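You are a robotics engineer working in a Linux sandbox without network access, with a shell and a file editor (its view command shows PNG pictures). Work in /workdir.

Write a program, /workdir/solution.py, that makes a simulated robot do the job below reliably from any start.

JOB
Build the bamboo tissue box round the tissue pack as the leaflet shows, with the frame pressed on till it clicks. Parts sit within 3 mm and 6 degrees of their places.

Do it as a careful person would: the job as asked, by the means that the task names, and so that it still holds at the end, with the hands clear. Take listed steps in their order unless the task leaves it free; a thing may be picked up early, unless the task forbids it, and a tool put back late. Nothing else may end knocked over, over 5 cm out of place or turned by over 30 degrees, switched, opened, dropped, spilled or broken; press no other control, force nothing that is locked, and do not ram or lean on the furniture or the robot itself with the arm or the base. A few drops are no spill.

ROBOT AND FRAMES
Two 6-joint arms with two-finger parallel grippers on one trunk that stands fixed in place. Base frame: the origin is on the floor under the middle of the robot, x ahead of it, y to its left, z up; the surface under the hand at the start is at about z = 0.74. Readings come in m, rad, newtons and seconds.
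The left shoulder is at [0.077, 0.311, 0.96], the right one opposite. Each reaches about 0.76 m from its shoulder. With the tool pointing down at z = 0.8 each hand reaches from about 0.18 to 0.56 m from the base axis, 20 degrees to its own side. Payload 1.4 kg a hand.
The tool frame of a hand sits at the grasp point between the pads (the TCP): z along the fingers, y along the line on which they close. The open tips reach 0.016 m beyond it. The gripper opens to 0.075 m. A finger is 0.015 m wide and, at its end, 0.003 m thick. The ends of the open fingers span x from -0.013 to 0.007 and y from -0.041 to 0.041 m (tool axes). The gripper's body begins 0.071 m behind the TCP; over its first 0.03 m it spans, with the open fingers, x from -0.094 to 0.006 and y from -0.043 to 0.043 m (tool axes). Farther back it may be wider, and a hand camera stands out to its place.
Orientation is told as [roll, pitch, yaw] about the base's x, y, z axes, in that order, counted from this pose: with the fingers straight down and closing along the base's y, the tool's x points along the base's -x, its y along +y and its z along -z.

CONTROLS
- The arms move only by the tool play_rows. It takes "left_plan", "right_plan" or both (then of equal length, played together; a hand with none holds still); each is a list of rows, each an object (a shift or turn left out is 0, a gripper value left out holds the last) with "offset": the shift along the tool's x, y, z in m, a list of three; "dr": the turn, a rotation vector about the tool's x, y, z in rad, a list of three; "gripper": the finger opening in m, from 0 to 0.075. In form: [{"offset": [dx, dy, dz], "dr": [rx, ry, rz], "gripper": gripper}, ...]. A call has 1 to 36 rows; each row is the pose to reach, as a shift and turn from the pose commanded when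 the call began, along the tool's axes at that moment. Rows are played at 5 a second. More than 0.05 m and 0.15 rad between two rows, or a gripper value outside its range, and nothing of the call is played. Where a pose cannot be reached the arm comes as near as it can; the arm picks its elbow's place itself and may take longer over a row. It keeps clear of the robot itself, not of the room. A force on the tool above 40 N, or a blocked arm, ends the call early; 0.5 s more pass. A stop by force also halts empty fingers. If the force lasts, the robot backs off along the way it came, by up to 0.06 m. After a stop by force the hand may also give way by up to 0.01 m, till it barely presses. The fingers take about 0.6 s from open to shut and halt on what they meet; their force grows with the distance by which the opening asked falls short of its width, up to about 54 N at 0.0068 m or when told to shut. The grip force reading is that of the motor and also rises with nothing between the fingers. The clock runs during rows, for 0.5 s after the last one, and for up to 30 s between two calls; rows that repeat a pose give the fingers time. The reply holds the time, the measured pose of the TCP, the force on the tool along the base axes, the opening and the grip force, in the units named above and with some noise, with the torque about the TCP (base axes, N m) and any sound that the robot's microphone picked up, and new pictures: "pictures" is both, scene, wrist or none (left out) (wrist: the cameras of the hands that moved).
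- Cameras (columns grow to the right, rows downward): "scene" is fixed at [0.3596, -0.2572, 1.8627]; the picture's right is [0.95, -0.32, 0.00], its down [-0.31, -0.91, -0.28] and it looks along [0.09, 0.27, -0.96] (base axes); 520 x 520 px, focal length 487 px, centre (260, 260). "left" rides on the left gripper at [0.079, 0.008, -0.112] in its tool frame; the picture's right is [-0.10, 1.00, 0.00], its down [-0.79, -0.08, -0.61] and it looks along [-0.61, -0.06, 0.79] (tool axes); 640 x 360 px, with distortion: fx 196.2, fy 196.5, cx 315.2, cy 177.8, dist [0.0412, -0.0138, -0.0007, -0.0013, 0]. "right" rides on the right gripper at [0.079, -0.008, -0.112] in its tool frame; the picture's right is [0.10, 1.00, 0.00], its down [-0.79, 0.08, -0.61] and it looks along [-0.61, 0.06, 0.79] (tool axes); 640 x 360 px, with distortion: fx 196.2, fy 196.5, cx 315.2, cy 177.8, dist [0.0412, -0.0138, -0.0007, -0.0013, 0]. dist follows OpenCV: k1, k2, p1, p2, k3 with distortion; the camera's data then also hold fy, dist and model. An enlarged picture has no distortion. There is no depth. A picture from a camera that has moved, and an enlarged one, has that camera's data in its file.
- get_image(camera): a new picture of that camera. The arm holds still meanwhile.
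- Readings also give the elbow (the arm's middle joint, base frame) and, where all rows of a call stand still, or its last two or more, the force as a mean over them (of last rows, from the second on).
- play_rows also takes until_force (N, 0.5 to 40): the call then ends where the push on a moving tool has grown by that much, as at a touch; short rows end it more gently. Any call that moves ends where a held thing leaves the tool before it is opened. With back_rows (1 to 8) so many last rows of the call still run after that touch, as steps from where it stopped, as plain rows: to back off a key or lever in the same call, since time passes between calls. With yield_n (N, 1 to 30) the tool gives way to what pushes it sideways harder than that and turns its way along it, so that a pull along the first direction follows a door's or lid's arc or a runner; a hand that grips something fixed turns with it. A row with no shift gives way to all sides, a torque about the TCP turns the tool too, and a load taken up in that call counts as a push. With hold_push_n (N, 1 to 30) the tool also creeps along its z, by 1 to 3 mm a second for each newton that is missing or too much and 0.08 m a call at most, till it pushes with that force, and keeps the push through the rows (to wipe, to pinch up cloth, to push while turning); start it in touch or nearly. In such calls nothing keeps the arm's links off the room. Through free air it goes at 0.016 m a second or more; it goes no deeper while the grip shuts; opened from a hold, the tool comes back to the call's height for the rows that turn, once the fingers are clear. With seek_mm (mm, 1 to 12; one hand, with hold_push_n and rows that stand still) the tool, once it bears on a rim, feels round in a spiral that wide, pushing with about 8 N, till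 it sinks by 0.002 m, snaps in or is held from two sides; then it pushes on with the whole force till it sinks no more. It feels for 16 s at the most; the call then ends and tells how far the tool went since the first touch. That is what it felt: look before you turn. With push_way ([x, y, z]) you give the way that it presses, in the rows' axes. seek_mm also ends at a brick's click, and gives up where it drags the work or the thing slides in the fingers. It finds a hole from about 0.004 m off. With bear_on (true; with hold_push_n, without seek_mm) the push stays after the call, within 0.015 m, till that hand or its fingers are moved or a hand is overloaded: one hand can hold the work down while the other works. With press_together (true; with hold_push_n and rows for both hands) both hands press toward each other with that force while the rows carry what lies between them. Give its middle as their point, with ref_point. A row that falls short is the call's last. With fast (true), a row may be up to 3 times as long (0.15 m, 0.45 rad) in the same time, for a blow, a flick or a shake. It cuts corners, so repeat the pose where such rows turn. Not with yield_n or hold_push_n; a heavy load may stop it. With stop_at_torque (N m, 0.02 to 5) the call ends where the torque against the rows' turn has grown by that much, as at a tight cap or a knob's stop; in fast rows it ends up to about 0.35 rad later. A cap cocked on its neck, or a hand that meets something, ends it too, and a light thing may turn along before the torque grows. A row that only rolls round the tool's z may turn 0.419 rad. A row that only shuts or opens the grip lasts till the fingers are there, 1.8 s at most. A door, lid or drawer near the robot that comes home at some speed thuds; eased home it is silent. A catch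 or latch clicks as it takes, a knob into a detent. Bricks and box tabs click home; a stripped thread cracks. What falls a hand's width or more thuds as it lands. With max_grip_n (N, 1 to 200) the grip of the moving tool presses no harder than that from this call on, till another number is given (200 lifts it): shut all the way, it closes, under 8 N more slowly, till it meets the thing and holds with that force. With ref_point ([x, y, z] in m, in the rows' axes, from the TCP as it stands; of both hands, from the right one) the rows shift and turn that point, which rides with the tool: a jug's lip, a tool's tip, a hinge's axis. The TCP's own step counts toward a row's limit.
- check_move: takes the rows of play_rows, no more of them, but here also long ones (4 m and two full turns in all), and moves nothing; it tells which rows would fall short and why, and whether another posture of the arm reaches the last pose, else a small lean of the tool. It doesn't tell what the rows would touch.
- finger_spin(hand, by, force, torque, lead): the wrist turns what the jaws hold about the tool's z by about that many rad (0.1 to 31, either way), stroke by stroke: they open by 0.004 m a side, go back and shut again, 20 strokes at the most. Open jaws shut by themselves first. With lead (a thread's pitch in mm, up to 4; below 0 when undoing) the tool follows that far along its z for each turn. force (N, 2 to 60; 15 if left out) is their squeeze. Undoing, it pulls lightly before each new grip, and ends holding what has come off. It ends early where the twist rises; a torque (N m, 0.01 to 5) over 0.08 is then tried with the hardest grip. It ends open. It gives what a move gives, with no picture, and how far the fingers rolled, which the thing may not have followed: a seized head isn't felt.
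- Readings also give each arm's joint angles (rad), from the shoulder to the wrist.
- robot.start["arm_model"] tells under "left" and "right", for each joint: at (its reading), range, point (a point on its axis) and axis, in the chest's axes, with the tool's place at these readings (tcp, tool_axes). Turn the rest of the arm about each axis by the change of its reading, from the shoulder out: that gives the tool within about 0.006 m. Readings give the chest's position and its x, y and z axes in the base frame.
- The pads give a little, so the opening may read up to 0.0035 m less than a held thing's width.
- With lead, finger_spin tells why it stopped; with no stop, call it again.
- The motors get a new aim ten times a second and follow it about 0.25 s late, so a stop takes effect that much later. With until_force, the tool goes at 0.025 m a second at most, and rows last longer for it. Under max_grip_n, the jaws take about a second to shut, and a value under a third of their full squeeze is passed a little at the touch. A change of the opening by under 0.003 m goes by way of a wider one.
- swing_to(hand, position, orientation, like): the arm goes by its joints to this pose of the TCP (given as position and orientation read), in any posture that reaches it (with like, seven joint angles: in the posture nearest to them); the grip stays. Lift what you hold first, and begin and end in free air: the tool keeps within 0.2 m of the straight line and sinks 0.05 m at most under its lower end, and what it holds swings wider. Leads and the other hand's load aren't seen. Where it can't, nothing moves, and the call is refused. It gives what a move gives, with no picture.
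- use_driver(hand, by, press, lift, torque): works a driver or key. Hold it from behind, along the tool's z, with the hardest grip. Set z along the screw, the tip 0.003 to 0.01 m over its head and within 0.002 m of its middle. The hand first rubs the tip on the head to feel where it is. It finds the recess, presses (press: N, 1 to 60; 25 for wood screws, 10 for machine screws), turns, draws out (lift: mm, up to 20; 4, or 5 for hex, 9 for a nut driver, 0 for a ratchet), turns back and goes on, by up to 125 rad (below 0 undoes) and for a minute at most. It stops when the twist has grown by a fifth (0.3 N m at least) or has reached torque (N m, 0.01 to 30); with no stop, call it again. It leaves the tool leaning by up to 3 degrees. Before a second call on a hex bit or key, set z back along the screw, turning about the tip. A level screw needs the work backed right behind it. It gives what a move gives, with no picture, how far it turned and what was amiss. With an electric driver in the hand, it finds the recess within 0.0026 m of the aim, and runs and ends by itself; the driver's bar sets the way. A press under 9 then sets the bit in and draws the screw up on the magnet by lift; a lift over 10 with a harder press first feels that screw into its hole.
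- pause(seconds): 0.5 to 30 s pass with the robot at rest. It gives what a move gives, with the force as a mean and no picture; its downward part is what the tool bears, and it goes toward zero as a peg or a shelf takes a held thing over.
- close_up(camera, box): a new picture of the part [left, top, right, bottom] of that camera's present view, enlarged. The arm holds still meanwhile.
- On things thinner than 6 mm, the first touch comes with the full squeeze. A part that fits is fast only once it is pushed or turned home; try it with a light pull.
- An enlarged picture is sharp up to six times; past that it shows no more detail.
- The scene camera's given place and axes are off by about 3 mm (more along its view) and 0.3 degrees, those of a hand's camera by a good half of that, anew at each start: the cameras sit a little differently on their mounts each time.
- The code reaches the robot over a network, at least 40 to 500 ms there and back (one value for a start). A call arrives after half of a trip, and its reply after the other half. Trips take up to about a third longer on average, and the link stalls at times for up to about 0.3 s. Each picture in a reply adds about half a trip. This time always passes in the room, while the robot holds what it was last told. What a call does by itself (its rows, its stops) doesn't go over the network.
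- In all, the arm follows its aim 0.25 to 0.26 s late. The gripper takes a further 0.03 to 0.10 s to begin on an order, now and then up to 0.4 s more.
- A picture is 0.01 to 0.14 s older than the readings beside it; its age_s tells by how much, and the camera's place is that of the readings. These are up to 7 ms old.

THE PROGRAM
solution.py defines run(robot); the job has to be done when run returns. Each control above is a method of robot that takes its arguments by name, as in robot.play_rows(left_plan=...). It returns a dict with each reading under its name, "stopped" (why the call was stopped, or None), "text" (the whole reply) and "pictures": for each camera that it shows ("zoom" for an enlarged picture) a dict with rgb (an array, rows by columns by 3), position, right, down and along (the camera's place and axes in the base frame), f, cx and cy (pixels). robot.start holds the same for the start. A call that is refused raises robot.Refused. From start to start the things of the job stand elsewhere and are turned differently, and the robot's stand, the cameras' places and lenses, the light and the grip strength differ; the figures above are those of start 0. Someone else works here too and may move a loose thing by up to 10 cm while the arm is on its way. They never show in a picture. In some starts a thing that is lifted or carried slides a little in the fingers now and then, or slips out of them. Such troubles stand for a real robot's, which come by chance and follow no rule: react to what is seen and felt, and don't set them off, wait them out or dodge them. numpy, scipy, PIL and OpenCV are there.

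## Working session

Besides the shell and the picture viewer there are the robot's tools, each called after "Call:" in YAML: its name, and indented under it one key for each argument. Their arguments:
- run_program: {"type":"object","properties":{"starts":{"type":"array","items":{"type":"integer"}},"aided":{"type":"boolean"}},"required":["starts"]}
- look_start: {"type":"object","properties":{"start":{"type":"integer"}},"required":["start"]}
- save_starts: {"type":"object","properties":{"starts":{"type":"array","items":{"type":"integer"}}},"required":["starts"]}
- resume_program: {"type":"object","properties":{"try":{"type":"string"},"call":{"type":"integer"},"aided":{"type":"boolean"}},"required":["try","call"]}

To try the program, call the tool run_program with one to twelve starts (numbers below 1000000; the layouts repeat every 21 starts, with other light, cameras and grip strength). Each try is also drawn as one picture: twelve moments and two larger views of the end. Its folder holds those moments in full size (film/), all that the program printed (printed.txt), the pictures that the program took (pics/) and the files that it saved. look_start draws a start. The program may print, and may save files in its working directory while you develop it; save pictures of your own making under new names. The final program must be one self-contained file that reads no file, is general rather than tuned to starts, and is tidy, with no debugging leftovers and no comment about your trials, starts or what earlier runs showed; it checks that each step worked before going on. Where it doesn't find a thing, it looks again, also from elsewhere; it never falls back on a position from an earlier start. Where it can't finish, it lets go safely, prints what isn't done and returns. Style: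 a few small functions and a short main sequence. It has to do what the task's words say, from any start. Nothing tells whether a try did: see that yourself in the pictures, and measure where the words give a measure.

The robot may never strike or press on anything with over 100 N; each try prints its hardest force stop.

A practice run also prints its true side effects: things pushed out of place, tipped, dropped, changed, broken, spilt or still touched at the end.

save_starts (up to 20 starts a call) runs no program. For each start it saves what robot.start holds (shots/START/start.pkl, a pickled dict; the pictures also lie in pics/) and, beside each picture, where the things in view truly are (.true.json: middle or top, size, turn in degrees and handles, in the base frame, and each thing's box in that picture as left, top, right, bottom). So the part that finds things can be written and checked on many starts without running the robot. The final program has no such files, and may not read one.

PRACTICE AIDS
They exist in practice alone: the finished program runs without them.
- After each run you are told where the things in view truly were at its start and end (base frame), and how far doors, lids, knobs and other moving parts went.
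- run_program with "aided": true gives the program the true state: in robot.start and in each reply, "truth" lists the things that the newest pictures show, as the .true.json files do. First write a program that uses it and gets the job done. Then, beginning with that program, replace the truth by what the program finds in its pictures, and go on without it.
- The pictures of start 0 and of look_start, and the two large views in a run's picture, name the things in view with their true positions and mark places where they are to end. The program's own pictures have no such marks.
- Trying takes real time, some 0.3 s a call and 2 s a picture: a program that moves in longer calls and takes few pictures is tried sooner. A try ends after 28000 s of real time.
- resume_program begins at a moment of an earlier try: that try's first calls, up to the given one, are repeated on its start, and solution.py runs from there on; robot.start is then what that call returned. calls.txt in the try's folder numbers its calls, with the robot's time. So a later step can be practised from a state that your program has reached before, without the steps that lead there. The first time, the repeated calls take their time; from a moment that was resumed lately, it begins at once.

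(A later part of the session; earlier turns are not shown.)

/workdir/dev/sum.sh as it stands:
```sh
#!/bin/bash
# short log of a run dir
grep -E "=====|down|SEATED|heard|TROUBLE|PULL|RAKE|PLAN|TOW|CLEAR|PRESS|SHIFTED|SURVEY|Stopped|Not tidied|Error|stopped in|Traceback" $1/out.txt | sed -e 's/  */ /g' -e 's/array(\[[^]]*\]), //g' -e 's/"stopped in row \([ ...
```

```bash
cd /workdir; for d in runs/023_*; do echo "#### $d $(tail -1 $d/out.txt)"; dev/sum.sh $d 130; done | cut -c1-700
```

```text
#### runs/023_start22 real 1712 cpu 210
«SURVEY missing []»   ('left', 0.82, 0.8) ('left', 0.77, 0.8) « #66 t164.7 play_ l n4 {'until_force': 8} [0.4079, 0.4365, 0.7783] F [-1.4, -1.2, 2.4] gap 0.0709 50.7 [STOP4]»   ('left', 0.0, 0.0) None «SHIFTED board» «TROUBLE the board is not where it was» «SURVEY missing []»   ('left', 0.0, 0.0) None « #96 t221.9 play_ l n31 [0.3013, -0.013, 0.8569] F [-1.3, 1.4, 0.4] gap 0.0001 37.4 ['heard: thud', 'stopped in row 30 (left hand)» «TROUBLE the board slipped out» «SURVEY missing []»   ('left', 0.0, 0.0) None « #117 t267.4 play_ l n5 {'until_force': 8} [0.3019, -0.0144, 0.7742] F [0.2, -1.0, 2.0] gap 0.0713 51.5 [STOP5]» « #118 t268.5 play_ l n1 {'until_force': 8} [0.3019, -0.0144, 0.7742] F 
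pack:   None None «PULL right [-99. 0. 0.] 1.02»   None None «PULL right [-68.42 -39.5 0. ] 0.8»   ('right', 0.63, 0.55) None «TROUBLE the pack has been moved» «SURVEY missing []» 
pack:   ('right', 0.92, 0.7) ('right', 0.92, 0.7) «SHIFTED pack» « #178 t423.6 play_ r n6 {'until_force': 8} [0.442, -0.3669, 0.7975] F [0.3, 0.1, -0.8] gap 0.0571 20.2 [STOP2]» « #179 t424.9 play_ r n6 {'until_force': 8} [0.4421, -0.3664, 0.7978] F [1.4, -0.2, -2.0] gap 0.0571 20.0 [STOP3]» «TROUBLE something lies under the pack» «SURVEY missing []» 
pack: «SHIFTED pack» «TROUBLE the board is not where it was» «SURVEY missing []» 
pack: «SHIFTED pack» «TROUBLE the board is not where it was» «SURVEY missing []» 
pack: «SHIFTED pack» -1/-0.2 -2/-0.8 S  True [ 1.7 -0.8 -1. -0. -0.4 -0. ] 
post:   ('left', 0.0, 0.0) None 3/3.2 -2/-0.2 S  True [-0.3 -0.2 -0.2 -0.4 0.1 0.2] 
post:   ('left', 0.0, 0.0) None 3/1.8 -2/0.6 S  True [ 0.5 -0.7 -0.8 -0.2 0.1 0.2] 
post:   ('left', 0.0, 0.0) None 3/2.9 -2/-0.5 S  True [ 1. -0.1 -1.1 -0.2 -0.3 0.2] 
post:   ('left', 0.0, 0.0) None 3/10.6 3/10.8 3/10.7 3/10.6 3/2.9 -2/1.4 S  True [-0.2 0.4 -0.3 0.1 -0.1 0.2] 
plate:   ('left', 1.32, 0.8) ('left', 1.06, 0.8)   ('left', 0.0, 0.0) None -2/-0.1 -2/0.0 S  True [-0.4 0.1 -0.1 0. 0.3 -0.2] 
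short:   ('right', 0.0, 0.0) None 69/73.5 69/70.9 -2/0.2 S  True [0.2 0.8 1.1 0. 0.1 0.6] 
short:   ('right', 0.0, 0.0) None 69/70.5 -2/-0.1 S  True [-0.1 0.9 1. 0.5 -0.1 -0.2] 
long:   ('right', 0.0, 0.0) None 69/70.2 -2/-0.2 S  True [ 0.4 0.5 0. 0.3 0.1 -0.1] 
long:   ('right', 0.0, 0.0) None 69/70.6 -2/0.5 S  True [-0.3 -0. -0.4 0.1 -0. -0. ] 
frame:   ('right', 0.0, 0.0) None 3/2.7 « #507 t987.7 play_ r n2 {'until_force': 15} [0.2676, 0.0303, 0.8505] F [1.8, 3.4, 4.5] gap 0.0206 50.9 ['heard: snap']» -2/0.0 S  True [ 0.5 -0.7 1.1 -0.2 0.4 -0.1] 
lid:   ('left', 1.14, 0.7) ('left', 1.14, 0.7)   ('left', 0.0, 0.0) None 0/0.4 -2/-0.2 S  True [ 0.1 0.2 -0.2 0.1 0. 0.1] 
#### runs/023_start24 real 1378 cpu 171
«SURVEY missing []»   ('left', 0.0, 0.0) None « #66 t172.9 play_ l n5 {'until_force': 8} [0.302, 0.0038, 0.7733] F [0.0, 0.4, 1.2] gap 0.0712 58.1 [STOP5]» 
pack:   None None «PULL left [-90.8 -24.33 0. ] 0.75»   ('left', 0.0, 0.0) None -1/0.2 -2/-1.1 S  True [-1.4 0.2 -1. -0.3 -0.2 -0.1] 
post:   ('left', 0.0, 0.0) None «RAKE lid (0.6)» 3/3.2 -2/-0.6 S  True [-0.2 0. -0.5 -0.4 -0.1 -0.1] 
post:   ('left', 0.0, 0.0) None 3/4.9 -2/-0.1 S  True [ 0.7 -0.3 -0.6 0.3 -0.6 0.4] 
post:   ('left', 0.0, 0.0) None 3/3.7 -2/-0.8 S  True [ 1.2 -0.1 -2.3 0.1 0. -0.5] 
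post:   ('left', 0.0, 0.0) None 3/3.7 -2/-0.1 S  True [-0.2 0.7 -0.4 0.2 -0. -0.1] 
plate:   ('left', 0.16, 0.4) None -2/-0.3 -2/-0.3 S  True [ 0.5 0. -0.8 -0.2 -0.1 -0.1] 
short:   ('right', 0.0, 0.0) None 69/69.6 -2/-1.0 S  True [-0.6 0.6 -0.1 -0.1 0. -0.1] 
short:   ('right', 0.04, 0.2) None 69/70.5 -2/-0.6 S  True [-0.3 -0.4 -0.9 0.1 -0. 0. ] 
long:   ('right', 0.48, 0.55) None 69/71.2 -2/0.2 S  True [-0.2 0.8 -0.2 0.1 -0.1 0.3] 
long:   None None «TOW right [-58. 15.5 0. 0. 0. 0. ]»   ('right', 0.3, 0.55) None 69/70.7 -2/1.1 S  True [-0.2 0.6 -0. -0. -0.1 0.1] 
frame:   ('right', 0.04, 0.2) None 3/4.7 « #402 t821.2 play_ r n2 {'until_force': 15} [0.2698, 0.0254, 0.8506] F [-0.7, -1.4, 1.6] gap 0.0197 58.2 ['heard: snap']» -2/0.8 S  True [-0. 1.1 1. -0.1 0.1 0.1] 
lid:   ('left', 0.49, 0.7) None 0/0.6 -2/0.2 S  True [-0. 0.6 -0.2 -0. 0.2 -0.2] «TOW back right [ 52.6 -13.9 -0. 0. 0. 0. ]» 
#### runs/023_start30 real 1390 cpu 169
«SURVEY missing []»   ('left', 0.16, 0.4) None « #68 t175.6 play_ l n6 {'until_force': 8} [0.2973, -0.0044, 0.7743] F [0.8, -2.8, 1.9] gap 0.071 52.2 [STOP6]» « #69 t177.0 play_ l n2 {'until_force': 8} [0.2973, -0.0044, 0.7741] F [1.4, -1.9, 4.0] gap 0.071 51.7 [STOP2]» 
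pack:   None None «PULL left [-49.5 -85.74 0. ] 0.8»   None None «PULL left [-66.47 -66.47 0. ] 0.75»   None None «PULL left [-94. 0. 0.] 0.75»   ('left', 0.29, 0.4) None -1/-0.1 -2/-0.5 S  True [ 0.2 -0.4 -1. -0.2 -0.5 -0.2] 
post:   ('left', 0.0, 0.0) None 3/11.9 3/4.2 -2/3.4 S  True [ 0.3 -0.7 -0.1 -0.4 0.4 0.3] 
post:   ('left', 0.0, 0.0) None 3/3.3 -2/0.4 S  True [-0.1 -0.5 -0.5 -0.6 -0.3 -0. ] 
post:   ('left', 0.0, 0.0) None 3/3.5 -2/-0.6 S  True [ 0.6 -0.2 -1.1 -0. -0.2 -0. ] 
post:   ('left', 0.0, 0.0) None 3/4.0 -2/1.2 S  True [-0.3 -0.1 0.1 0.5 0.1 -0.2] 
plate:   ('left', 0.64, 0.8) None -2/-0.4 -2/-0.4 S  True [ 0.6 -0.5 0. -0.2 0. 0. ] 
short:   ('right', 0.0, 0.0) None 69/69.9 -2/0.1 S  True [-0.2 -1.3 0.5 0.4 -0.1 0.1] 
short:   ('right', 0.0, 0.0) None 69/69.4 -2/-0.1 S  True [ 1.2 -1.3 0.1 0.6 -0.5 0.1] 
long:   ('right', 0.19, 0.0) None 69/69.5 -2/1.0 S  True [ 0. 0.5 -0.3 0. -0.1 0.1] 
long:   None ('right', 1.4, 0.95) 8/13.2 8/9.5 -2/-0.3 S  True [-1.4 -0.8 0.4 -0.1 -0.3 -0.3]   ('right', 0.0, 0.0) None 69/69.6 -2/0.8 S  True [-0.1 -0.6 -0.2 0. -0.2 0. ] 
frame:   ('right', 0.0, 0.0) None 3/3.7 -2/2.8 S  True [-0.4 0.4 2.7 -0.1 0.1 -0.4] «PRESS 0 0.0495» « #452 t914.8 play_ l n12 [0.2645, 0.035, 0.8559] F [-4.1, -2.4, 24.5] gap 0.0 36.3 ['heard: snap']» 
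lid:   ('left', 0.04, 0.2) None 0/0.9 -2/0.6 S  True [ 0.1 0.3 -0.1 -0.2 -0.3 -0. ] 
#### runs/023_start31 real 1297 cpu 163
«SURVEY missing []»   ('left', 0.0, 0.0) None « #61 t164.3 play_ l n21 [0.2918, -0.0052, 0.7898] F [-0.2, -0.8, -1.1] gap 0.0 37.0 ['stopped in row 21 (left hand): the held thin» «TROUBLE the board slipped out» «SURVEY missing []»   ('left', 0.0, 0.0) None « #82 t210.1 play_ l n5 {'until_force': 8} [0.2948, -0.0057, 0.776] F [-0.3, 0.9, 0.8] gap 0.0716 50.9 [STOP5]» « #83 t211.4 play_ l n2 {'until_force': 8} [0.2949, -0.0055, 0.776] F [2.4, -1.1, 2.5] gap 0.0716 51.4 [STOP2]» 
pack:   None None «PULL left [-45.9 26.5 0. ] 0.55»   ('left', 0.0, 0.0) None -1/-0.5 -2/-1.0 S  True [-0.6 -0.1 -1.2 -0. -0.6 0.1] 
post:   ('left', 0.0, 0.0) None 3/3.3 -2/0.4 S  True [ 0.5 -0.3 -1. -0.6 0.7 -0.3] 
post:   ('left', 0.0, 0.0) None 3/3.9 -2/-0.0 S  True [ 0.6 0.3 0.6 -0.6 -0.6 0.5] 
post:   ('left', 0.0, 0.0) None 3/3.6 -2/-0.9 S  True [ 0.9 -0.2 -1.5 0.1 -0. -0.3] 
post:   ('left', 0.0, 0.0) None 3/3.8 -2/0.0 S  True [-0.3 0.7 -0.4 0.2 -0. -0.4] 
plate:   ('left', 0.49, 0.7) None -2/-0.2 -2/-0.0 S  True [ 0.2 -0.2 -0. -0.2 -0.2 -0.3] 
short:   ('right', 0.0, 0.0) None 69/69.1 -2/-0.3 S  True [-0.5 -0.5 1.2 -0.3 -0. -0. ] 
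short:   ('right', 0.04, 0.2) None 69/69.9 -2/0.1 S  True [ 0.2 -0.1 -0.1 -0. -0.3 -0.1] 
long:   ('right', 0.18, 0.4) None 69/69.2 -2/-0.0 S  True [ 0.1 -0.3 -0. -0. -0.1 0.1] 
long:   None ('right', 1.01, 0.8) 8/8.0 -2/0.3 S  True [-0.9 -0.4 -0.2 0.3 0.6 -0.1]   ('right', 0.0, 0.0) None 69/68.8 -2/0.3 S  True [-0.2 -0.7 -0.1 -0.1 -0.2 0.1] 
frame:   ('right', 0.0, 0.0) None 3/2.7 « #414 t826.0 play_ r n2 {'until_force': 15} [0.2612, 0.0369, 0.8507] F [-0.4, 0.6, 5.1] gap 0.0201 50.5 ['heard: snap']» -2/-0.0 S  True [ 0.1 -0.9 0.2 -0.1 -0.1 -0.1] 
lid:   ('left', 0.09, 0.2) None 0/0.5 -2/-0.2 S  True [-0.6 0.8 -0.2 0. -0.3 0.1] 
#### runs/023_start37 real 1583 cpu 185
«SURVEY missing []»   ('left', 0.16, 0.4) None « #65 t157.4 play_ l n6 {'until_force': 8} [0.2931, -0.0176, 0.7777] F [-0.7, -0.5, -1.4] gap 0.0709 57.4 [STOP6]» « #66 t158.6 play_ l n2 {'until_force': 8} [0.2935, -0.0176, 0.7773] F [0.1, -1.8, 2.7] gap 0.0709 58.3 [STOP2]» 
pack:   ('left', 0.0, 0.0) None -1/-0.1 -2/-0.6 S  True [ 0.3 0.4 -1.1 -0.4 -0.5 -0.1] 
post:   ('left', 0.0, 0.0) None «RAKE lid (0.92)» 3/4.1 -2/1.5 S  True [ 0.2 -0.3 0.5 -0.6 0.5 0.4] 
post:   ('left', 0.0, 0.0) None 3/9.1 3/4.0 -2/0.5 S  True [ 0.7 0.3 0.3 -0.6 -0.4 0.3] 
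post:   ('left', 0.0, 0.0) None 3/2.7 -2/-1.4 S  True [ 1.1 -0.1 -2.1 -0.2 0.1 -0. ] 
post:   ('left', 0.0, 0.0) None 3/3.9 -2/1.1 S  True [-0.2 -0.1 -0.2 0.4 -0.1 0.2] 
plate:   ('left', 0.71, 0.8) ('left', 0.71, 0.8) « #236 t446.6 play_ l n5 {'until_force': 8} [0.4157, 0.1939, 0.7689] F [-1.0, 0.2, 1.8] gap 0.0548 58.2 [STOP5]» « #237 t447.7 play_ l n1 {'until_force': 8} [0.4159, 0.1939, 0.769] F [-0.2, 0.3, 2.9] gap 0.0548 58.0 [STOP1]»   ('left', 0.0, 0.0) None -2/-0.3 -2/-0.3 -2/-0.1 -2/-0.1 S  True [ 0.8 -0.3 -0.8 0.1 -0.2 -0.1] 
short:   ('right', 0.0, 0.0) None 69/71.0 -2/-0.2 S  True [ 0.4 -0.8 0.4 0.4 0.2 0.1] 
short:   ('right', 0.16, 0.4) None 69/68.6 -2/1.0 S  True [-0. 0.1 0.4 -0. -0. 0.3] 
long:   ('right', 0.49, 0.7) None 69/75.8 69/71.9 -2/-0.2 S  True [-0.1 -0.1 0.2 0.1 -0.1 0.1] 
long:   None None «TOW right [-39. -22.5 0. 0. 0. 0. ]»   ('right', 0.7, 0.55) ('right', 0.41, 0.4) 8/13.3 8/13.7 8/13.9 8/11.6 8/12.6 8/12.7 8/10.1 -2/-0.3 S  True [-0.6 0.5 -2.4 0.3 0.1 0.3]   ('right', 0.0, 0.0) None 69/71.1 -2/0.7 S  True [ 0.3 -0.4 0.2 0.2 0.3 0.2] 
frame:   ('right', 0.0, 0.0) None 3/3.4 « #480 t846.3 play_ r n2 {'until_force': 15} [0.271, 0.0332, 0.8518] F [-0.4, 0.4, 1.1] gap 0.0202 58.1 ['heard: snap']» -2/-0.3 S  True [-0.1 0.3 0.6 -0. -0.1 -0.2] 
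lid:   ('left', 1.14, 0.8) ('left', 1.14, 0.8)   ('left', 0.0, 0.0) None 0/1.3 -2/-0.3 S  True [ 0.1 0.3 -0.1 -0.1 0. 0.1] «TOW back right [35.8 20. 0. 0. 0. 0. ]» « #542 t964.5 play_ r n7 {'until_force': 12} [0.4162, -0.1035, 0.7764] F [1.4, 1.2, 3.5] gap 0.0162 0.1 [STOP7]» « #543 t965.8 play_ r n2 {'until_force': 12} [0.4162, -0.1037, 0.7763] F [1.6, 1.5, 4.7] gap 0.0161 0.0 [STOP2]» « #546 t968.7 play_ r n3 {'until_force': 12} [0.4152, -0.104, 0.7767] F [1.3, 1.6, 2.8] gap 0.0162 0.1 [STOP3]» « #547 t970.2 play_ r n3 {'until_force': 12} [0.4152, -0.1041, 0.7765] F [0.8, 0.4, 3.4] gap 0.0161 0.1 [STOP3]» « #550 t973.4 play_ r n3 {'until_force': 12} [0.4161, -0.1043, 0.7764] F [1.5, 0.8, 4
#### runs/023_start42 real 921 cpu 225
«SURVEY missing []»   ('left', 0.16, 0.4) None 
pack:   None None «PULL left [-99. 0. 0.] 1.02»   ('left', 0.87, 0.8) ('left', 0.87, 0.8)   ('left', 0.0, 0.0) None -1/-0.5 -2/-0.7 S  True [ 1.5 -0. -1.3 -0. -0.8 -0.1] 
post:   ('left', 0.0, 0.0) None «RAKE lid None» « #149 t349.7 play_ l n23 [0.43, 0.225, 0.9489] F [2.7, -0.7, -0.6] gap 0.0 41.4 ['heard: thud', 'stopped in row 10 (left hand): th» «TROUBLE the post slipped out» «SURVEY missing []» 
post:   ('left', 0.04, 0.2) None «TROUBLE the post is not where it was» «SURVEY missing []» 
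post:   ('left', 0.04, 0.2) None «TROUBLE the post is not where it was» «SURVEY missing []» 
post:   ('left', 0.04, 0.2) None «TROUBLE the post is not where it was» «SURVEY missing []» 
post:   ('left', 0.04, 0.2) None «TROUBLE the post is not where it was» «Stopped, as the post is not where it was. Not done: plug in the posts, lay the press plate, slide in the short panels, slide in th» 
#### runs/023_start44 real 1565 cpu 208
«SURVEY missing []»   ('right', 0.04, 0.2) None « #67 t160.4 play_ r n5 {'until_force': 8} [0.3016, 0.0105, 0.7786] F [-0.6, -1.1, -0.3] gap 0.0711 58.6 [STOP5]» 
pack:   ('right', 1.11, 0.95) ('right', 0.76, 0.8)   ('right', 0.0, 0.0) None -1/-0.4 -2/-1.3 S  True [-1. 0.5 -1.2 0.6 -0. 0.1] 
post:   ('left', 0.0, 0.0) None «RAKE lid (0.8)» 3/2.9 -2/0.5 S  True [ 0.2 -0.1 0.1 -0.6 0.4 -0. ] 
post:   ('left', 0.04, 0.2) None 3/3.8 -2/-0.1 S  True [ 0.3 -0.8 -0.8 -0.2 0.3 0.5] 
post:   ('left', 0.16, 0.4) None 3/3.3 -2/-0.3 S  True [ 0.7 0.2 -0.5 -0.1 -0.2 0.4] 
post:   ('left', 0.16, 0.4) None 3/3.1 -2/-0.5 S  True [ 0. 0.5 -0. -0.1 -0. -0.3] 
plate:   None None «PULL left [-45.9 26.5 0. ] 0.75»   None None «PULL left [-19.15 71.48 0. ] 0.55»   None None «PULL left [-76.21 44. 0. ] 0.55»   ('left', 0.29, 0.2) None -2/0.1 -2/0.2 S  True [-0. -0.4 0.6 0.5 0.2 -0. ] 
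short:   ('right', 0.0, 0.0) None 69/69.8 -2/0.0 S  True [ 0.5 1.2 0.8 -0.1 0. -0.2] 
short:   ('right', 0.0, 0.0) None 69/69.7 -2/-0.6 S  True [ 0.3 0.2 -0.6 -0. 0.1 0. ] 
long:   ('right', 0.0, 0.0) None 69/71.1 -2/-0.2 S  True [-0. 1. 0.1 0.3 0.1 0.3] 
long:   ('right', 0.0, 0.0) None 69/70.4 -2/0.9 S  True [ 0.5 -0.4 0.1 0.1 0.2 0.1] 
frame:   ('right', 0.08, 0.2) None 3/3.4 « #436 t891.0 play_ r n2 {'until_force': 15} [0.3382, -0.029, 0.856] F [-0.1, 0.4, 7.6] gap 0.0198 59.4 ['heard: snap']» -2/-0.2 S  True [ 0. 0.5 -0.1 -0.1 0.1 -0.1] 
lid:   ('left', 1.58, 0.8) ('left', 1.58, 0.8)   ('left', 0.0, 0.0) None 0/1.2 -2/0.2 S  True [-0.5 -0.4 -0.2 -0.2 -0.3 0.2] 
#### runs/023_start46 real 1405 cpu 169
«SURVEY missing []»   ('left', 0.0, 0.0) None « #64 t158.7 play_ l n5 {'until_force': 8} [0.2994, 0.0105, 0.7744] F [0.4, -0.4, 1.3] gap 0.0714 55.2 [STOP5]» « #65 t160.0 play_ l n2 {'until_force': 8} [0.2991, 0.0102, 0.7745] F [0.3, 0.0, 0.5] gap 0.0714 54.9 [STOP2]» 
pack:   ('left', 0.0, 0.0) None -1/-0.9 -2/-1.2 S  True [ 1.2 -0.3 -1.4 -0.2 -0.7 0.1] 
post:   ('left', 0.0, 0.0) None 3/4.1 -2/-0.6 S  True [-0.7 -0.2 -1.7 -0.4 -0.4 -0.1] 
post:   ('left', 0.0, 0.0) None 3/3.6 -2/0.1 S  True [ 0.8 -0.7 0.7 -0.9 0.1 -0.1] 
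post:   ('left', 0.0, 0.0) None 3/3.8 -2/1.7 S  True [ 0.9 0.7 1.7 0.5 -1. -0.2] 
post:   ('left', 0.04, 0.2) None 3/2.9 -2/-0.2 S  True [-0.7 0.6 -0.3 -0.1 -0.1 0.2] 
plate:   None None «PULL left [-95.63 25.62 0. ] 1.1»   ('left', 1.45, 0.8) ('left', 1.36, 0.8) « #233 t442.1 play_ l n5 {'until_force': 8} [0.4149, 0.4267, 0.7514] F [-1.2, -0.2, 1.6] gap 0.0129 54.4 [STOP5]» « #234 t443.1 play_ l n1 {'until_force': 8} [0.4156, 0.4271, 0.7516] F [0.1, -0.8, -0.2] gap 0.0129 54.9 [STOP1]»   ('left', 0.0, 0.0) None -2/-0.0 -2/-0.0 S  True [-0.1 -0.1 -0. 0.1 -0. -0.1] 
short:   ('right', 0.3, 0.55) None 69/70.3 -2/-0.6 S  True [-0.3 -0.1 -0. 0.1 -0.1 -0.2] 
short:   ('right', 0.49, 0.7) None 69/75.9 69/75.8 69/71.7 -2/0.4 S  True [-0. 0. 0.4 0.1 0. -0.3] 
long:   ('right', 0.9, 0.95) ('right', 0.9, 0.95) 8/9.7 -2/-0.4 S  True [-0.4 0.2 -1. 0.4 0.8 0.2]   ('right', 0.3, 0.55) None 69/70.3 -2/0.5 S  True [-0.2 0.6 -0.1 -0.1 -0.1 0.2] 
long:   None ('right', 1.78, 0.95) 8/9.5 -2/1.1 S  True [-0.1 -0.3 -0.7 -0.3 0.6 0.6]   ('right', 0.3, 0.55) None 69/69.5 -2/-0.0 S  True [-0.1 -0.4 -0.3 -0.2 -0.1 0. ] 
frame:   ('right', 0.0, 0.0) None « #443 t785.9 play_ r n26 [0.4476, -0.2575, 0.9] F [6.0, 1.9, 0.2] gap 0.0001 42.4 ['heard: thud', 'stopped in row 10 (right hand):» «TROUBLE the frame slipped out» «SURVEY missing []» 
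frame:   ('right', 0.0, 0.0) None 3/4.0 « #469 t838.9 play_ r n2 {'until_force': 15} [0.2681, 0.0381, 0.8528] F [0.4, 1.7, 2.4] gap 0.0203 55.5 ['heard: snap']» -2/0.3 S  True [ 0.4 0.8 0.6 -0.2 0.1 -0.4] 
lid:   ('left', 0.99, 0.7) ('left', 0.99, 0.7) «SHIFTED lid» «TROUBLE the lid is not where it was» «SURVEY missing []» 
lid:   ('left', 0.16, 0.4) None 0/0.1 -2/-0.3 S  True [-0. 0.6 -0.1 0.2 0.4 -0.1] 
#### runs/023_start57 real 1707 cpu 188
«SURVEY missing []» «CLEAR plate [0.42 0.2 ]»   ('right', 0.04, 0.2) None « #92 t238.3 play_ r n5 {'until_force': 8} [0.3038, 0.0027, 0.7742] F [-0.6, -0.3, 0.6] gap 0.0714 53.1 [STOP5]» 
pack:   None ('right', 1.33, 0.95)   ('right', 0.0, 0.0) None -1/-1.3 -2/-1.3 S  True [ 0.6 -0.4 -1.3 0.2 -0.7 -0.3] 
post:   ('left', 0.11, 0.2) None «RAKE lid (0.8)» 3/8.4 3/2.4 -2/-0.3 S  True [ 0.5 -1.8 -1. 0.2 0.1 0.2] 
post:   ('left', 0.16, 0.4) None 3/4.2 -2/-0.2 S  True [-0.1 -0.3 -1. 0.7 0.2 0.2] 
post:   ('left', 0.3, 0.55) None 3/7.8 3/8.2 3/7.9 3/8.2 3/8.3 3/3.3 -2/-1.1 S  True [ 1.4 -0. -0.9 -0. 0.9 -0.6] 
post:   None ('left', 0.49, 0.7) 3/1.4 -2/-0.4 S  True [-0.9 -0.3 0.7 0.1 0.3 0.3]   ('left', 0.11, 0.2) None 3/2.4 -2/0.2 S  True [-0.4 0.6 0.1 -0.1 0. -0.1] 
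plate:   ('left', 0.0, 0.0) None -2/-0.8 -2/-0.7 -2/-0.2 -2/-0.1 S  True [-0.7 -0.1 -0.8 0.1 0. 0.1] 
short:   ('right', 0.0, 0.0) None 69/70.1 -2/-0.5 S  True [-0.8 1.1 0.4 -0.1 0.1 -0.2] 
short:   ('right', 0.0, 0.0) None 69/70.8 -2/-0.1 S  True [-0.1 -0. -0.7 0.1 0.1 -0.2] 
long:   ('right', 0.0, 0.0) None 69/70.3 -2/0.5 S  True [ 0.2 0.6 -0.2 0.2 0. 0.1] 
long:   ('right', 0.0, 0.0) None 69/71.2 -2/1.8 S  True [-0.2 0.4 -0.3 0.1 -0.1 -0.1] 
frame:   ('right', 0.0, 0.0) None 3/3.5 « #473 t1036.1 play_ r n2 {'until_force': 15} [0.2708, 0.0357, 0.8526] F [0.7, 1.8, 3.7] gap 0.0204 53.2 ['heard: snap']» -2/0.4 S  True [0.4 0.7 1.5 0.1 0.2 0. ] 
lid:   ('left', 1.53, 0.8) ('left', 1.53, 0.8)   ('left', 0.0, 0.0) None «SHIFTED lid» 0/-0.1 -2/-0.6 S  True [-0.4 0.2 -0.1 0.1 -0.1 -0.2] 
#### runs/023_start70 real 1807 cpu 299
«SURVEY missing []»   ('left', 0.0, 0.0) None 
pack:   None None «PULL right [-85.97 -23.03 0. ] 0.75»   ('right', 0.16, 0.4) None -1/0.1 -2/-0.6 S  True [ 1.2 0.3 -1. 0.1 -0.4 -0. ] 
post:   ('left', 0.0, 0.0) None «RAKE lid (0.92)» 3/4.1 -2/-0.5 S  True [-0.5 0. 0.1 -0.6 -0.4 -0.1] 
post:   ('left', 0.0, 0.0) None 3/2.9 -2/0.6 S  True [ 0.9 -0.7 0.2 -0.6 -0.8 -1.2] 
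post:   ('left', 0.0, 0.0) None 3/2.9 -2/0.3 S  True [ 0.7 2.1 2.8 -0.1 -0.2 -0.1] 
post:   ('left', 0.04, 0.2) None 3/3.9 -2/-0.0 S  True [-0.9 1.3 -0.4 1.3 0. -0.8] 
plate:   None None «PULL left [-90.8 -24.33 0. ] 0.92»   None None «PULL left [-85. 22.78 0. ] 0.55»   ('left', 0.55, 0.2) None -2/-0.1 -2/-0.0 S  True [-0.5 0. 0.2 0.1 -0. -0.3] 
short:   ('right', 0.0, 0.0) None 69/70.3 -2/-0.0 S  True [ 0. 1.3 0.3 -0.5 -0. 0. ] 
short:   ('right', 0.0, 0.0) None 69/70.7 -2/-0.2 S  True [ 0.1 -0.1 -0.5 -0.1 0. -0.1] 
long:   ('right', 0.0, 0.0) None 69/70.6 -2/-0.4 S  True [-0.2 -0.3 -0.4 -0.1 0. 0.2] 
long:   None None «TOW right [-30. 0. 0. 0. 0. 0.]»   ('right', 0.07, 0.0) None 69/70.5 -2/1.3 S  True [-0.4 -0.4 -0.1 0. -0.1 0. ] 
frame:   None None «PULL right [-85.97 23.03 0. ] 0.8»   ('right', 0.82, 0.7) ('right', 1.68, 0.55)   ('right', 0.0, 0.0) None 3/2.9 « #464 t957.6 play_ r n2 {'until_force': 15} [0.2622, 0.0337, 0.851] F [1.5, 1.7, 4.0] gap 0.0203 53.9 ['heard: snap']» -2/0.2 S  True [ 0.4 -0.7 1.2 -0.2 0.3 0.1] 
lid:   None None «PULL left [-94. 0. 0.] 0.8»   ('left', 0.66, 0.8) None 0/0.7 -2/0.1 S  True [ 0.2 0.3 -0.3 -0.1 0.2 0.2] «TOW back right [26.6 1.9 -0. 0. 0. 0. ]» 
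#### runs/023_start71 real 1611 cpu 215
«SURVEY missing []» «CLEAR plate [ 0.38 -0.2 ]» «TROUBLE the plate is not where it was» «SURVEY missing []» «CLEAR plate [ 0.38 -0.2 ]»   None None «PULL left [-66.47 66.47 0. ] 0.6»   None ('left', 1.65, 0.95)   ('left', 0.0, 0.0) None « #129 t336.1 play_ l n29 [0.3015, 0.0101, 0.8911] F [-1.4, 0.9, -1.1] gap 0.0 42.1 ['heard: thud', 'stopped in row 27 (left hand):» «TROUBLE the board slipped out» «SURVEY missing []»   ('left', 0.0, 0.0) None « #149 t381.5 play_ l n5 {'until_force': 8} [0.302, 0.0077, 0.7759] F [-0.2, 0.1, 1.5] gap 0.0716 55.0 [STOP5]» « #150 t383.1 play_ l n2 {'until_force': 8} [0.3017, 0.0073, 0.7758] F [0.2, -0.8, 1.6] gap 0.0716 55.2 [STOP2]» 
pack:   ('left', 0.36, 0.4) None -1/-0.3 -2/-0.8 S  True [ 0.1 -0.2 -1. -0.1 -0.3 -0.1] 
post:   ('left', 0.0, 0.0) None 3/3.4 -2/0.3 S  True [ 0. -0.4 -0.5 -0.6 0.3 -0.7] 
post:   ('left', 0.0, 0.0) None 3/3.5 -2/-0.4 S  True [-0.1 -0.3 -0.4 -0.3 -0. -0.2] 
post:   ('left', 0.0, 0.0) None 3/3.2 -2/-0.1 S  True [ 0.8 -0.2 -1.3 -0.2 -0.3 -0.3] 
post:   ('left', 0.0, 0.0) None 3/4.2 -2/-0.5 S  True [-0.6 0.7 -0.3 0.2 0.1 -0.2] 
plate:   ('right', 0.0, 0.0) None -2/0.2 -2/0.2 -2/0.5 -2/0.6 S  True [ 0.2 -0.5 0.6 0.7 0.9 0.3] 
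short:   ('right', 0.0, 0.0) None 69/73.6 69/69.8 -2/-0.7 S  True [-0.2 0.1 -0.6 0.1 -0.2 0.2] 
short:   ('right', 0.04, 0.2) None 69/68.0 -2/-0.3 S  True [ 0.8 -0.6 0.3 0.1 -0.4 0.2] 
long:   ('right', 0.16, 0.4) None 69/70.5 -2/0.7 S  True [ 0.2 0.6 -0.2 0.3 -0.1 -0.2] 
long:   ('right', 0.57, 0.55) None 69/69.9 -2/0.9 S  True [ 0. 0.1 -0.5 0.1 -0.1 0.3] 
frame:   ('right', 0.0, 0.0) None 3/4.5 « #448 t980.0 play_ r n2 {'until_force': 15} [0.2636, 0.0486, 0.8523] F [1.1, 1.6, 3.6] gap 0.0201 55.4 ['heard: snap']» -2/1.1 S  True [ 0.3 0.8 1.2 -0.3 0.2 0.1] 
lid:   None None «PULL right [-52.33 -52.33 0. ] 0.8»   ('right', 0.64, 0.8) None 0/0.7 -2/0.4 S  True [-0.2 0.2 0.1 -0. -0. 0.1] 
#### runs/023_start75 real 1291 cpu 150
«SURVEY missing []»   ('left', 0.0, 0.0) None 
pack:   ('left', 0.5, 0.7) None -1/0.2 -2/-0.2 S  True [ 0.3 -0.4 -0.4 0.1 -0.3 -0.3] 
post:   ('left', 0.0, 0.0) None 3/4.0 -2/1.7 S  True [ 0.4 -0.5 -1. -0.5 0.3 0. ] 
post:   ('left', 0.0, 0.0) None 3/4.1 -2/3.2 S  True [ 0.1 -0.4 0.4 -0.6 -0.5 -0. ] 
post:   ('left', 0.0, 0.0) None 3/4.0 -2/1.4 S  True [ 0.6 1.6 4. 0.2 -0.6 -0.3] 
post:   ('left', 0.04, 0.2) None 3/3.1 -2/-0.3 S  True [-0.7 0.8 -0.7 0.4 -0.1 0. ] 
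plate:   ('left', 0.0, 0.0) None -2/-0.0 -2/-0.0 S  True [-0.2 -0.3 -0.5 0. 0. 0. ] 
short:   ('right', 0.0, 0.0) None 69/70.3 -2/-0.3 S  True [-1.1 1.3 0.2 -0.1 0.2 0.3] 
short:   ('right', 0.0, 0.0) None 69/69.7 -2/-0.7 S  True [-0.4 -0. -0.1 0. -0. 0.2] 
long:   ('right', 0.92, 0.2) ('right', 0.47, 0.2) 8/9.0 -2/-1.0 S  True [-0.5 0.1 -1.6 0.4 0.2 0. ]   ('right', 0.0, 0.0) None 69/70.1 -2/0.6 S  True [ 0. 0.1 -0.4 -0.1 -0. 0.1] 
long:   None None «TOW right [-60. 0. 0. 0. 0. 0.]»   ('right', 0.25, 0.0) None 69/70.2 -2/1.7 S  True [-0.1 -0.5 -0.3 -0. -0.1 0.1] 
frame:   ('right', 0.0, 0.0) None 3/4.6 « #401 t737.1 play_ r n2 {'until_force': 15} [0.2607, 0.0503, 0.8508] F [-0.6, 0.1, 2.2] gap 0.0203 56.6 ['heard: snap']» -2/0.2 S  True [ 0.4 0.1 1. -0.3 0.2 0.1] 
lid:   ('left', 0.99, 0.7) ('left', 0.99, 0.7) «SHIFTED lid»   ('left', 0.0, 0.0) None 0/0.5 -2/-0.4 S  True [ 0.1 0.4 -0.1 -0.1 -0.2 -0. ] «TOW back right [54.5 0.1 -0. 0. 0. 0. ]» 
```

```bash
cd /workdir && grep -n "===== post" runs/023_start42/out.txt | head -2; awk '/===== post/{f=1} f' runs/023_start42/out.txt | cut -c1-330 | head -70
```

```text
128:===== post
157:===== post
===== post
PLAN post ('left', 0.0, array([ 0. ,  0. , 63.6]), 0.0) None
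    #136 t322.5 play_ l n3  [0.2994, 0.0091, 0.8989] F [-0.1, -0.7, -0.9] gap 0.0715 0.0 
    #137 t325.6 play_ l n12  [0.41, 0.3432, 0.8953] F [0.9, 0.6, -0.4] gap 0.0357 0.0 
  look030 l tool [ 0.4 -0.2 -0.3 -0.   0.2  0.3] | stand 0.97/62 [-0.6  0.4  0.  -0.  -0.  -0.4]
    #140 t329.3 play_ l n5  [0.4091, 0.3448, 0.8516] F [-0.5, -0.5, 0.7] gap 0.034 0.1 
  look031 l tool [ 0.6 -0.8  0.6 -0.2  0.1 -0.1] | post 0.92/49 [-0.4  0.4 -0.  -0.1  0.1  0. ]
grooves [0.92 0.69 0.63 0.85]
    #143 t332.7 play_ l n2  [0.409, 0.3464, 0.8454] F [0.8, 1.4, 0.7] gap 0.034 0.0 
    #144 t334.8 play_ l n7 {'until_force': 12} [0.4094, 0.346, 0.8217] F [0.4, 0.4, 0.8] gap 0.034 0.1 
   at [ 0.5 -0.3  0.2 -0.2  0.3 -0.1] post 0
    #145 t335.8 play_ l n1 {'max_grip_n': 200} [0.4091, 0.3459, 0.8209] F [2.9, 1.2, 0.7] gap 0.0192 54.3 
    #146 t337.3 play_ l n4  [0.4096, 0.3465, 0.8381] F [0.0, 0.8, -1.3] gap 0.0192 54.7 
   wide post 0.9 0.89 0.5 [-0.2 -0.1  2.1 -0.1  0.8 -0. ]
  look032 l tool [-0.3  0.4 -0.6 -0.1 -0.1  0. ] | post 0.90/36 [ 0.1 -0.4 -0.3  0.1  0.1 -0. ] || inhand true [ 1.5  1.8 25.8] est [ 0.1 -0.  26.9] tilt 0
RAKE lid None
    #149 t349.7 play_ l n23  [0.43, 0.225, 0.9489] F [2.7, -0.7, -0.6] gap 0.0 41.4 ['heard: thud', 'stopped in row 10 (left hand): the held thing left the tool; the commanded pose is now the measured one']
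    #150 t350.8 play_ l n1  [0.4299, 0.2249, 0.9488] F [-1.1, -0.1, -0.1] gap 0.0338 0.0 
TROUBLE the post slipped out
    #151 t356.9 play_ l n27  [0.0277, 0.5733, 0.9733] F [0.5, -0.2, -0.1] gap 0.0338 0.1 
    #152 t357.8 swing l n0  [0.0276, 0.5741, 0.9749] F [0.3, -1.1, -1.5] gap 0.0338 0.1 
TRUTH board[299  -1 751]y450t0 post[409 348 794]y-760t0 post[421 294 794]y130t0 post[434 241 794]y130t0 post[446 187 794]y1030t0 short[ 464 -153  783]y-1150t0 short[ 503 -170  783]y-1150t0 long[ 541 -188  783]y-1150t0 long[ 579 -205  783]y-1150t0 pack[299   0 781]y-1350t0 plate[554 342 745]y-40t0 lid[ 758 -108  747]y1420t0 frame
still frame 0.94 [ 0.3  0.4  0.   0.  -0.  -0.1]
still lid 0.95 [-0.5 -0.4  0.  -0.   0.   0.1]
still stand 0.92 [ 0.6 -1.   0.  -0.  -0.  -0. ]
still rack 0.95 [ 0.6  1.2  0.  -0.   0.   0.1]
still board 0.86 [ 1.4 -0.2  0.   0.   0.   0.3]
still plate 0.94 [-0.7 -0.8  0.   0.  -0.  -0.4]
SURVEY missing []
===== post
PLAN post ('left', 0.04, array([ 0.4 , -0.  , 64.58]), 0.2) None
    #154 t392.9 play_ l n29  [0.4294, 0.2269, 0.8946] F [-1.7, 0.8, 0.7] gap 0.0338 0.1 
  look033 l tool [-0.1  0.6  0.9  0.2 -0.1  0.1] | post 0.29/20 [ 2.4  0.4 -0.4 -0.9  0.4 -3.8]
TROUBLE the post is not where it was
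    #157 t401.5 play_ l n29  [0.0294, 0.5756, 0.9747] F [-0.1, 0.0, -0.1] gap 0.0338 0.0 
TRUTH board[299  -1 751]y450t0 post[409 348 794]y-760t0 post[421 294 794]y130t0 post[434 241 794]y130t0 post[446 187 794]y1030t0 short[ 464 -153  783]y-1150t0 short[ 503 -170  783]y-1150t0 long[ 541 -188  783]y-1150t0 long[ 579 -205  783]y-1150t0 pack[299   0 781]y-1350t0 plate[554 342 745]y-40t0 lid[ 758 -108  747]y1420t0 frame
still frame 0.95 [ 0.3  0.5  0.   0.  -0.  -0.2]
still lid 0.95 [-0.5 -0.4  0.  -0.   0.   0.1]
still stand 0.92 [ 0.6 -1.   0.  -0.  -0.  -0. ]
still rack 0.95 [ 0.6  1.2  0.  -0.   0.   0.1]
still board 0.86 [ 1.4 -0.3  0.   0.   0.   0.3]
still plate 0.94 [-0.7 -0.8  0.   0.  -0.  -0.4]
SURVEY missing []
===== post
PLAN post ('left', 0.04, array([ 0.4 , -0.  , 64.58]), 0.2) None
    #159 t438.1 play_ l n29  [0.4297, 0.2277, 0.8949] F [-1.9, 0.7, 0.4] gap 0.0338 0.0 
  look034 l tool [ 0.1  0.1  0.9  0.1 -0.1  0.1] | post 0.29/8 [ 0.3  7.7 -4.8 -4.4  0.4  0.7]
TROUBLE the post is not where it was
    #162 t446.7 play_ l n29  [0.0277, 0.5733, 0.9738] F [0.2, -1.3, -0.9] gap 0.0338 0.0 
TRUTH board[299  -1 751]y450t0 post[409 348 794]y-760t0 post[421 294 794]y130t0 post[434 241 794]y130t0 post[446 187 794]y1030t0 short[ 464 -153  783]y-1150t0 short[ 503 -170  783]y-1150t0 long[ 541 -188  783]y-1150t0 long[ 579 -205  783]y-1150t0 pack[299   0 781]y-1350t0 plate[554 342 745]y-40t0 lid[ 758 -108  747]y1420t0 frame
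still frame 0.94 [ 0.3  0.4  0.   0.  -0.  -0.2]
still lid 0.95 [-0.5 -0.4  0.  -0.   0.   0.1]
still stand 0.91 [ 0.6 -1.   0.  -0.  -0.  -0. ]
still rack 0.95 [ 0.6  1.2  0.  -0.   0.   0.1]
still board 0.86 [ 1.4 -0.3  0.   0.   0.   0.3]
still plate 0.94 [-0.7 -0.8  0.   0.  -0.  -0.4]
SURVEY missing []
===== post
PLAN post ('left', 0.04, array([ 0.4 , -0.  , 64.58]), 0.2) None
    #164 t481.7 play_ l n29  [0.4288, 0.2256, 0.8953] F [-1.9, 0.0, -0.7] gap 0.0338 0.0 
  look035 l tool [-0.1  0.5  0.7  0.1 -0.1  0.1] | post 0.18/16 [ 2.2 -0.6 -1.8 -0.   1.3  0.2]
TROUBLE the post is not where it was
    #167 t490.3 play_ l n29  [0.0281, 0.5735, 0.974] F [-0.6, 1.0, -0.7] gap 0.0338 0.1 
TRUTH board[299  -1 751]y450t0 post[409 348 794]y-760t0 post[421 294 794]y130t0 post[434 241 794]y130t0 post[446 187 794]y1030t0 short[ 464 -153  783]y-1150t0 short[ 503 -170  783]y-1150t0 long[ 541 -188  783]y-1150t0 long[ 579 -205  783]y-1150t0 pack[299   0 781]y-1350t0 plate[554 342 745]y-40t0 lid[ 758 -108  747]y1420t0 frame
still frame 0.94 [ 0.3  0.4  0.   0.  -0.  -0.1]
still lid 0.95 [-0.5 -0.4  0.  -0.   0.   0.1]
still stand 0.91 [ 0.6 -1.   0.  -0.  -0.  -0. ]
still rack 0.95 [ 0.7  1.2  0.  -0.   0.   0.1]
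still board 0.86 [ 1.4 -0.2  0.   0.   0.   0.3]
still plate 0.94 [-0.6 -0.8  0.   0.  -0.  -0.4]
```

```bash
cd /workdir && grep -h -B8 -A3 "slipped out" runs/023_start{22,31,71,46}/out.txt | cut -c1-400; grep -l "slipped out" runs/*/out.txt
```

```text
    #91 t211.5 play_ l n6 {'until_force': 12} [0.3632, 0.4127, 0.7715] F [-1.2, -0.3, 1.9] gap 0.0752 0.1 
   at [ 0.7  0.4 -0.1  0.   0.1  0.2] board 0
    #92 t212.5 play_ l n1 {'max_grip_n': 200} [0.3633, 0.4127, 0.7719] F [5.3, 1.7, 2.2] gap 0.0716 51.1 
    #93 t213.5 play_ l n2  [0.3635, 0.4129, 0.7773] F [-0.5, 0.1, -2.6] gap 0.0716 51.4 
   wide board 0.96 0.96 0.2 [ 0.   0.1 -0.3  0.1 -0.1  0.1]
  look020 l tool [-0.7  0.7  0.9  0.1  0.  -0. ] | board 0.96/205 [-0.   0.1  0.3 -0.1 -0.1 -0.1] || inhand true [-4.8 -9.  22.1] est [ 0.8  0.1 20.6] tilt 0
    #96 t221.9 play_ l n31  [0.3013, -0.013, 0.8569] F [-1.3, 1.4, 0.4] gap 0.0001 37.4 ['heard: thud', 'stopped in row 30 (left hand): the held thing left the tool; the commanded pose is now the measured one']
    #97 t223.2 play_ l n1  [0.3018, -0.0127, 0.8571] F [-0.5, 1.0, 0.2] gap 0.0748 0.0 
TROUBLE the board slipped out
    #98 t231.0 play_ l n35  [0.0038, 0.5762, 0.9668] F [-0.4, 1.9, 0.1] gap 0.0748 0.1 
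    #99 t231.8 swing l n0  [0.0034, 0.5753, 0.9703] F [0.4, 0.4, -0.9] gap 0.0748 0.0 
TRUTH board[305  -7 751]y-1330t0 post[478 292 794]y-1020t0 post[466 238 794]y-120t0 post[455 184 794]y-120t0 post[443 130 794]y780t0 short[ 412 -225  783]y-880t0 short[ 454 -224  783]y-880t0 long[ 496 -222  783]y-880t0 long[ 538 -220  783]y-880t0 pack[737 -93 765]y890t0 plate[749 349 745]y-1690t0 lid[708 226 747]y930t0 frame[ 583 -405  746]y-850t0
--
    #56 t153.5 play_ l n6 {'until_force': 12} [0.3586, 0.0571, 0.7746] F [-2.0, 1.8, 0.1] gap 0.0751 0.1 
   at [-0.1 -0.   0.7 -0.2  0.1 -0.1] board 0
    #57 t154.9 play_ l n1 {'max_grip_n': 200} [0.3589, 0.0569, 0.7744] F [0.4, 0.4, 0.6] gap 0.0712 51.1 
    #58 t156.0 play_ l n2  [0.3589, 0.0572, 0.779] F [0.5, 0.8, -2.9] gap 0.0712 51.5 
   wide board 0.97 0.97 0.4 [ 0.2  0.1 -0.6  0.1  0.1 -0. ]
  look013 l tool [-0.3  0.5  0.5  0.1  0.3  0.2] | board 0.97/167 [-0.2  0.   0.6 -0.1  0.1  0. ] || inhand true [ 3.7  2.3 22.1] est [ 0.4  0.1 20.6] tilt 0
    #61 t164.3 play_ l n21  [0.2918, -0.0052, 0.7898] F [-0.2, -0.8, -1.1] gap 0.0 37.0 ['stopped in row 21 (left hand): the held thing left the tool; the commanded pose is now the measured one']
    #62 t165.7 play_ l n1  [0.2916, -0.0058, 0.7899] F [0.3, -0.1, -0.5] gap 0.0747 0.1 
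TROUBLE the board slipped out
    #63 t173.8 play_ l n36  [-0.0013, 0.5811, 0.9739] F [0.0, 1.2, -0.2] gap 0.0747 0.0 
    #64 t174.8 play_ l n1  [-0.0012, 0.5811, 0.9739] F [0.4, 0.3, -0.8] gap 0.0747 0.0 
    #65 t175.7 swing l n0  [-0.0015, 0.581, 0.9746] F [-0.4, 0.7, -0.3] gap 0.0747 0.0 
--
    #124 t324.4 play_ l n6 {'until_force': 12} [0.425, 0.4119, 0.7728] F [-0.8, 0.6, 2.8] gap 0.0752 0.1 
   at [-0.2  0.5 -0.3  0.2 -0.1  0.1] board 0
    #125 t326.2 play_ l n1 {'max_grip_n': 200} [0.4255, 0.4113, 0.7733] F [3.3, 0.9, 3.3] gap 0.0717 55.0 
    #126 t327.4 play_ l n2  [0.4253, 0.4113, 0.7783] F [-0.3, 0.3, -2.9] gap 0.0717 55.2 
   wide board 0.93 0.93 0.3 [ 0.3  0.1 -0.2  0.   0.   0.1]
  look028 l tool [-0.5  0.7  0.9 -0.   0.3 -0. ] | board 0.93/197 [-0.3 -0.1  0.2 -0.   0.  -0.1] || inhand true [-5.9  5.5 22.8] est [ 0.6  0.1 20.6] tilt 0
    #129 t336.1 play_ l n29  [0.3015, 0.0101, 0.8911] F [-1.4, 0.9, -1.1] gap 0.0 42.1 ['heard: thud', 'stopped in row 27 (left hand): the held thing left the tool; the commanded pose is now the measured one']
    #130 t337.6 play_ l n1  [0.3017, 0.0103, 0.8912] F [-0.9, 0.1, -1.0] gap 0.0744 0.1 
TROUBLE the board slipped out
    #131 t345.2 play_ l n33  [0.0189, 0.5934, 0.9746] F [0.0, -1.4, 0.2] gap 0.0744 0.1 
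    #132 t346.2 swing l n0  [0.0186, 0.5933, 0.9747] F [-0.8, 0.1, -0.3] gap 0.0744 0.0 
TRUTH board[303   9 751]y460t0 post[496 303 794]y-970t0 post[490 248 794]y-70t0 post[483 193 794]y-70t0 post[476 139 794]y830t0 short[ 492 -158  783]y-1100t0 short[ 531 -172  783]y-1100t0 long[ 571 -187  783]y-1100t0 long[ 610 -201  783]y-1100t0 pack[576 363 765]y-950t0 plate[ 384 -190  745]y-1200t0 lid[ 751 -166  747]y-260t0 frame[ 449 -389  746]y-1090t0
--
    #438 t779.2 play_ r n7 {'until_force': 12} [0.4548, -0.3101, 0.7563] F [1.0, 1.1, 0.5] gap 0.036 0.0 
   at [-0.3  0.4 -0.3 -0.  -0.1  0.1] frame 0
    #439 t780.2 play_ r n1 {'max_grip_n': 200} [0.4551, -0.3101, 0.7563] F [-1.0, 0.3, -0.6] gap 0.0202 55.2 
    #440 t781.2 play_ r n2  [0.4539, -0.3099, 0.7619] F [-1.8, -0.3, -2.5] gap 0.0202 54.9 
   wide frame 0.93 0.93 0.2 [ 0.1  0.   0.3 -0.1 -0.1  0.2]
  look098 r tool [-0.2 -0.1 -0.4 -0.1  0.1 -0. ] | frame 0.93/236 [-0.  -0.1 -0.3  0.1  0.1 -0.2] || inhand true [ -8.8 -45.3  10.8] est [  0.5 -49.5  11.1] tilt 0
    #443 t785.9 play_ r n26  [0.4476, -0.2575, 0.9] F [6.0, 1.9, 0.2] gap 0.0001 42.4 ['heard: thud', 'stopped in row 10 (right hand): the held thing left the tool; the commanded pose is now the measured one']
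    #444 t787.8 play_ r n1  [0.4472, -0.2583, 0.8993] F [0.1, -0.1, -0.3] gap 0.0362 0.0 
TROUBLE the frame slipped out
    #445 t794.1 play_ r n28  [0.018, -0.5627, 0.9778] F [-1.0, -0.6, -0.5] gap 0.0362 0.2 
    #446 t794.9 swing r n0  [0.0175, -0.5624, 0.977] F [-0.1, -2.0, 0.8] gap 0.0362 0.0 
TRUTH board[300  10 751]y450t0 post[290 -70 792]y-1350t0 post[380  21 792]y-450t0 post[310  90 792]y460t0 post[220  -2 792]y1350t0 short[255 -36 793]y-450t0 short[344  55 793]y-450t0 long[334 -25 793]y-1350t0 long[265  44 793]y-1340t0 pack[301  10 781]y450t0 plate[299   9 811]y-1350t0 lid[631  74 747]y-1070t0 frame[ 502 -317  746]y-980t0
runs/017_start21/out.txt
runs/017_start23/out.txt
runs/017_start36/out.txt
runs/018_start21/out.txt
runs/018_start23/out.txt
runs/019_start21/out.txt
runs/019_start55/out.txt
runs/023_start22/out.txt
runs/023_start31/out.txt
runs/023_start42/out.txt
runs/023_start46/out.txt
runs/023_start71/out.txt
```

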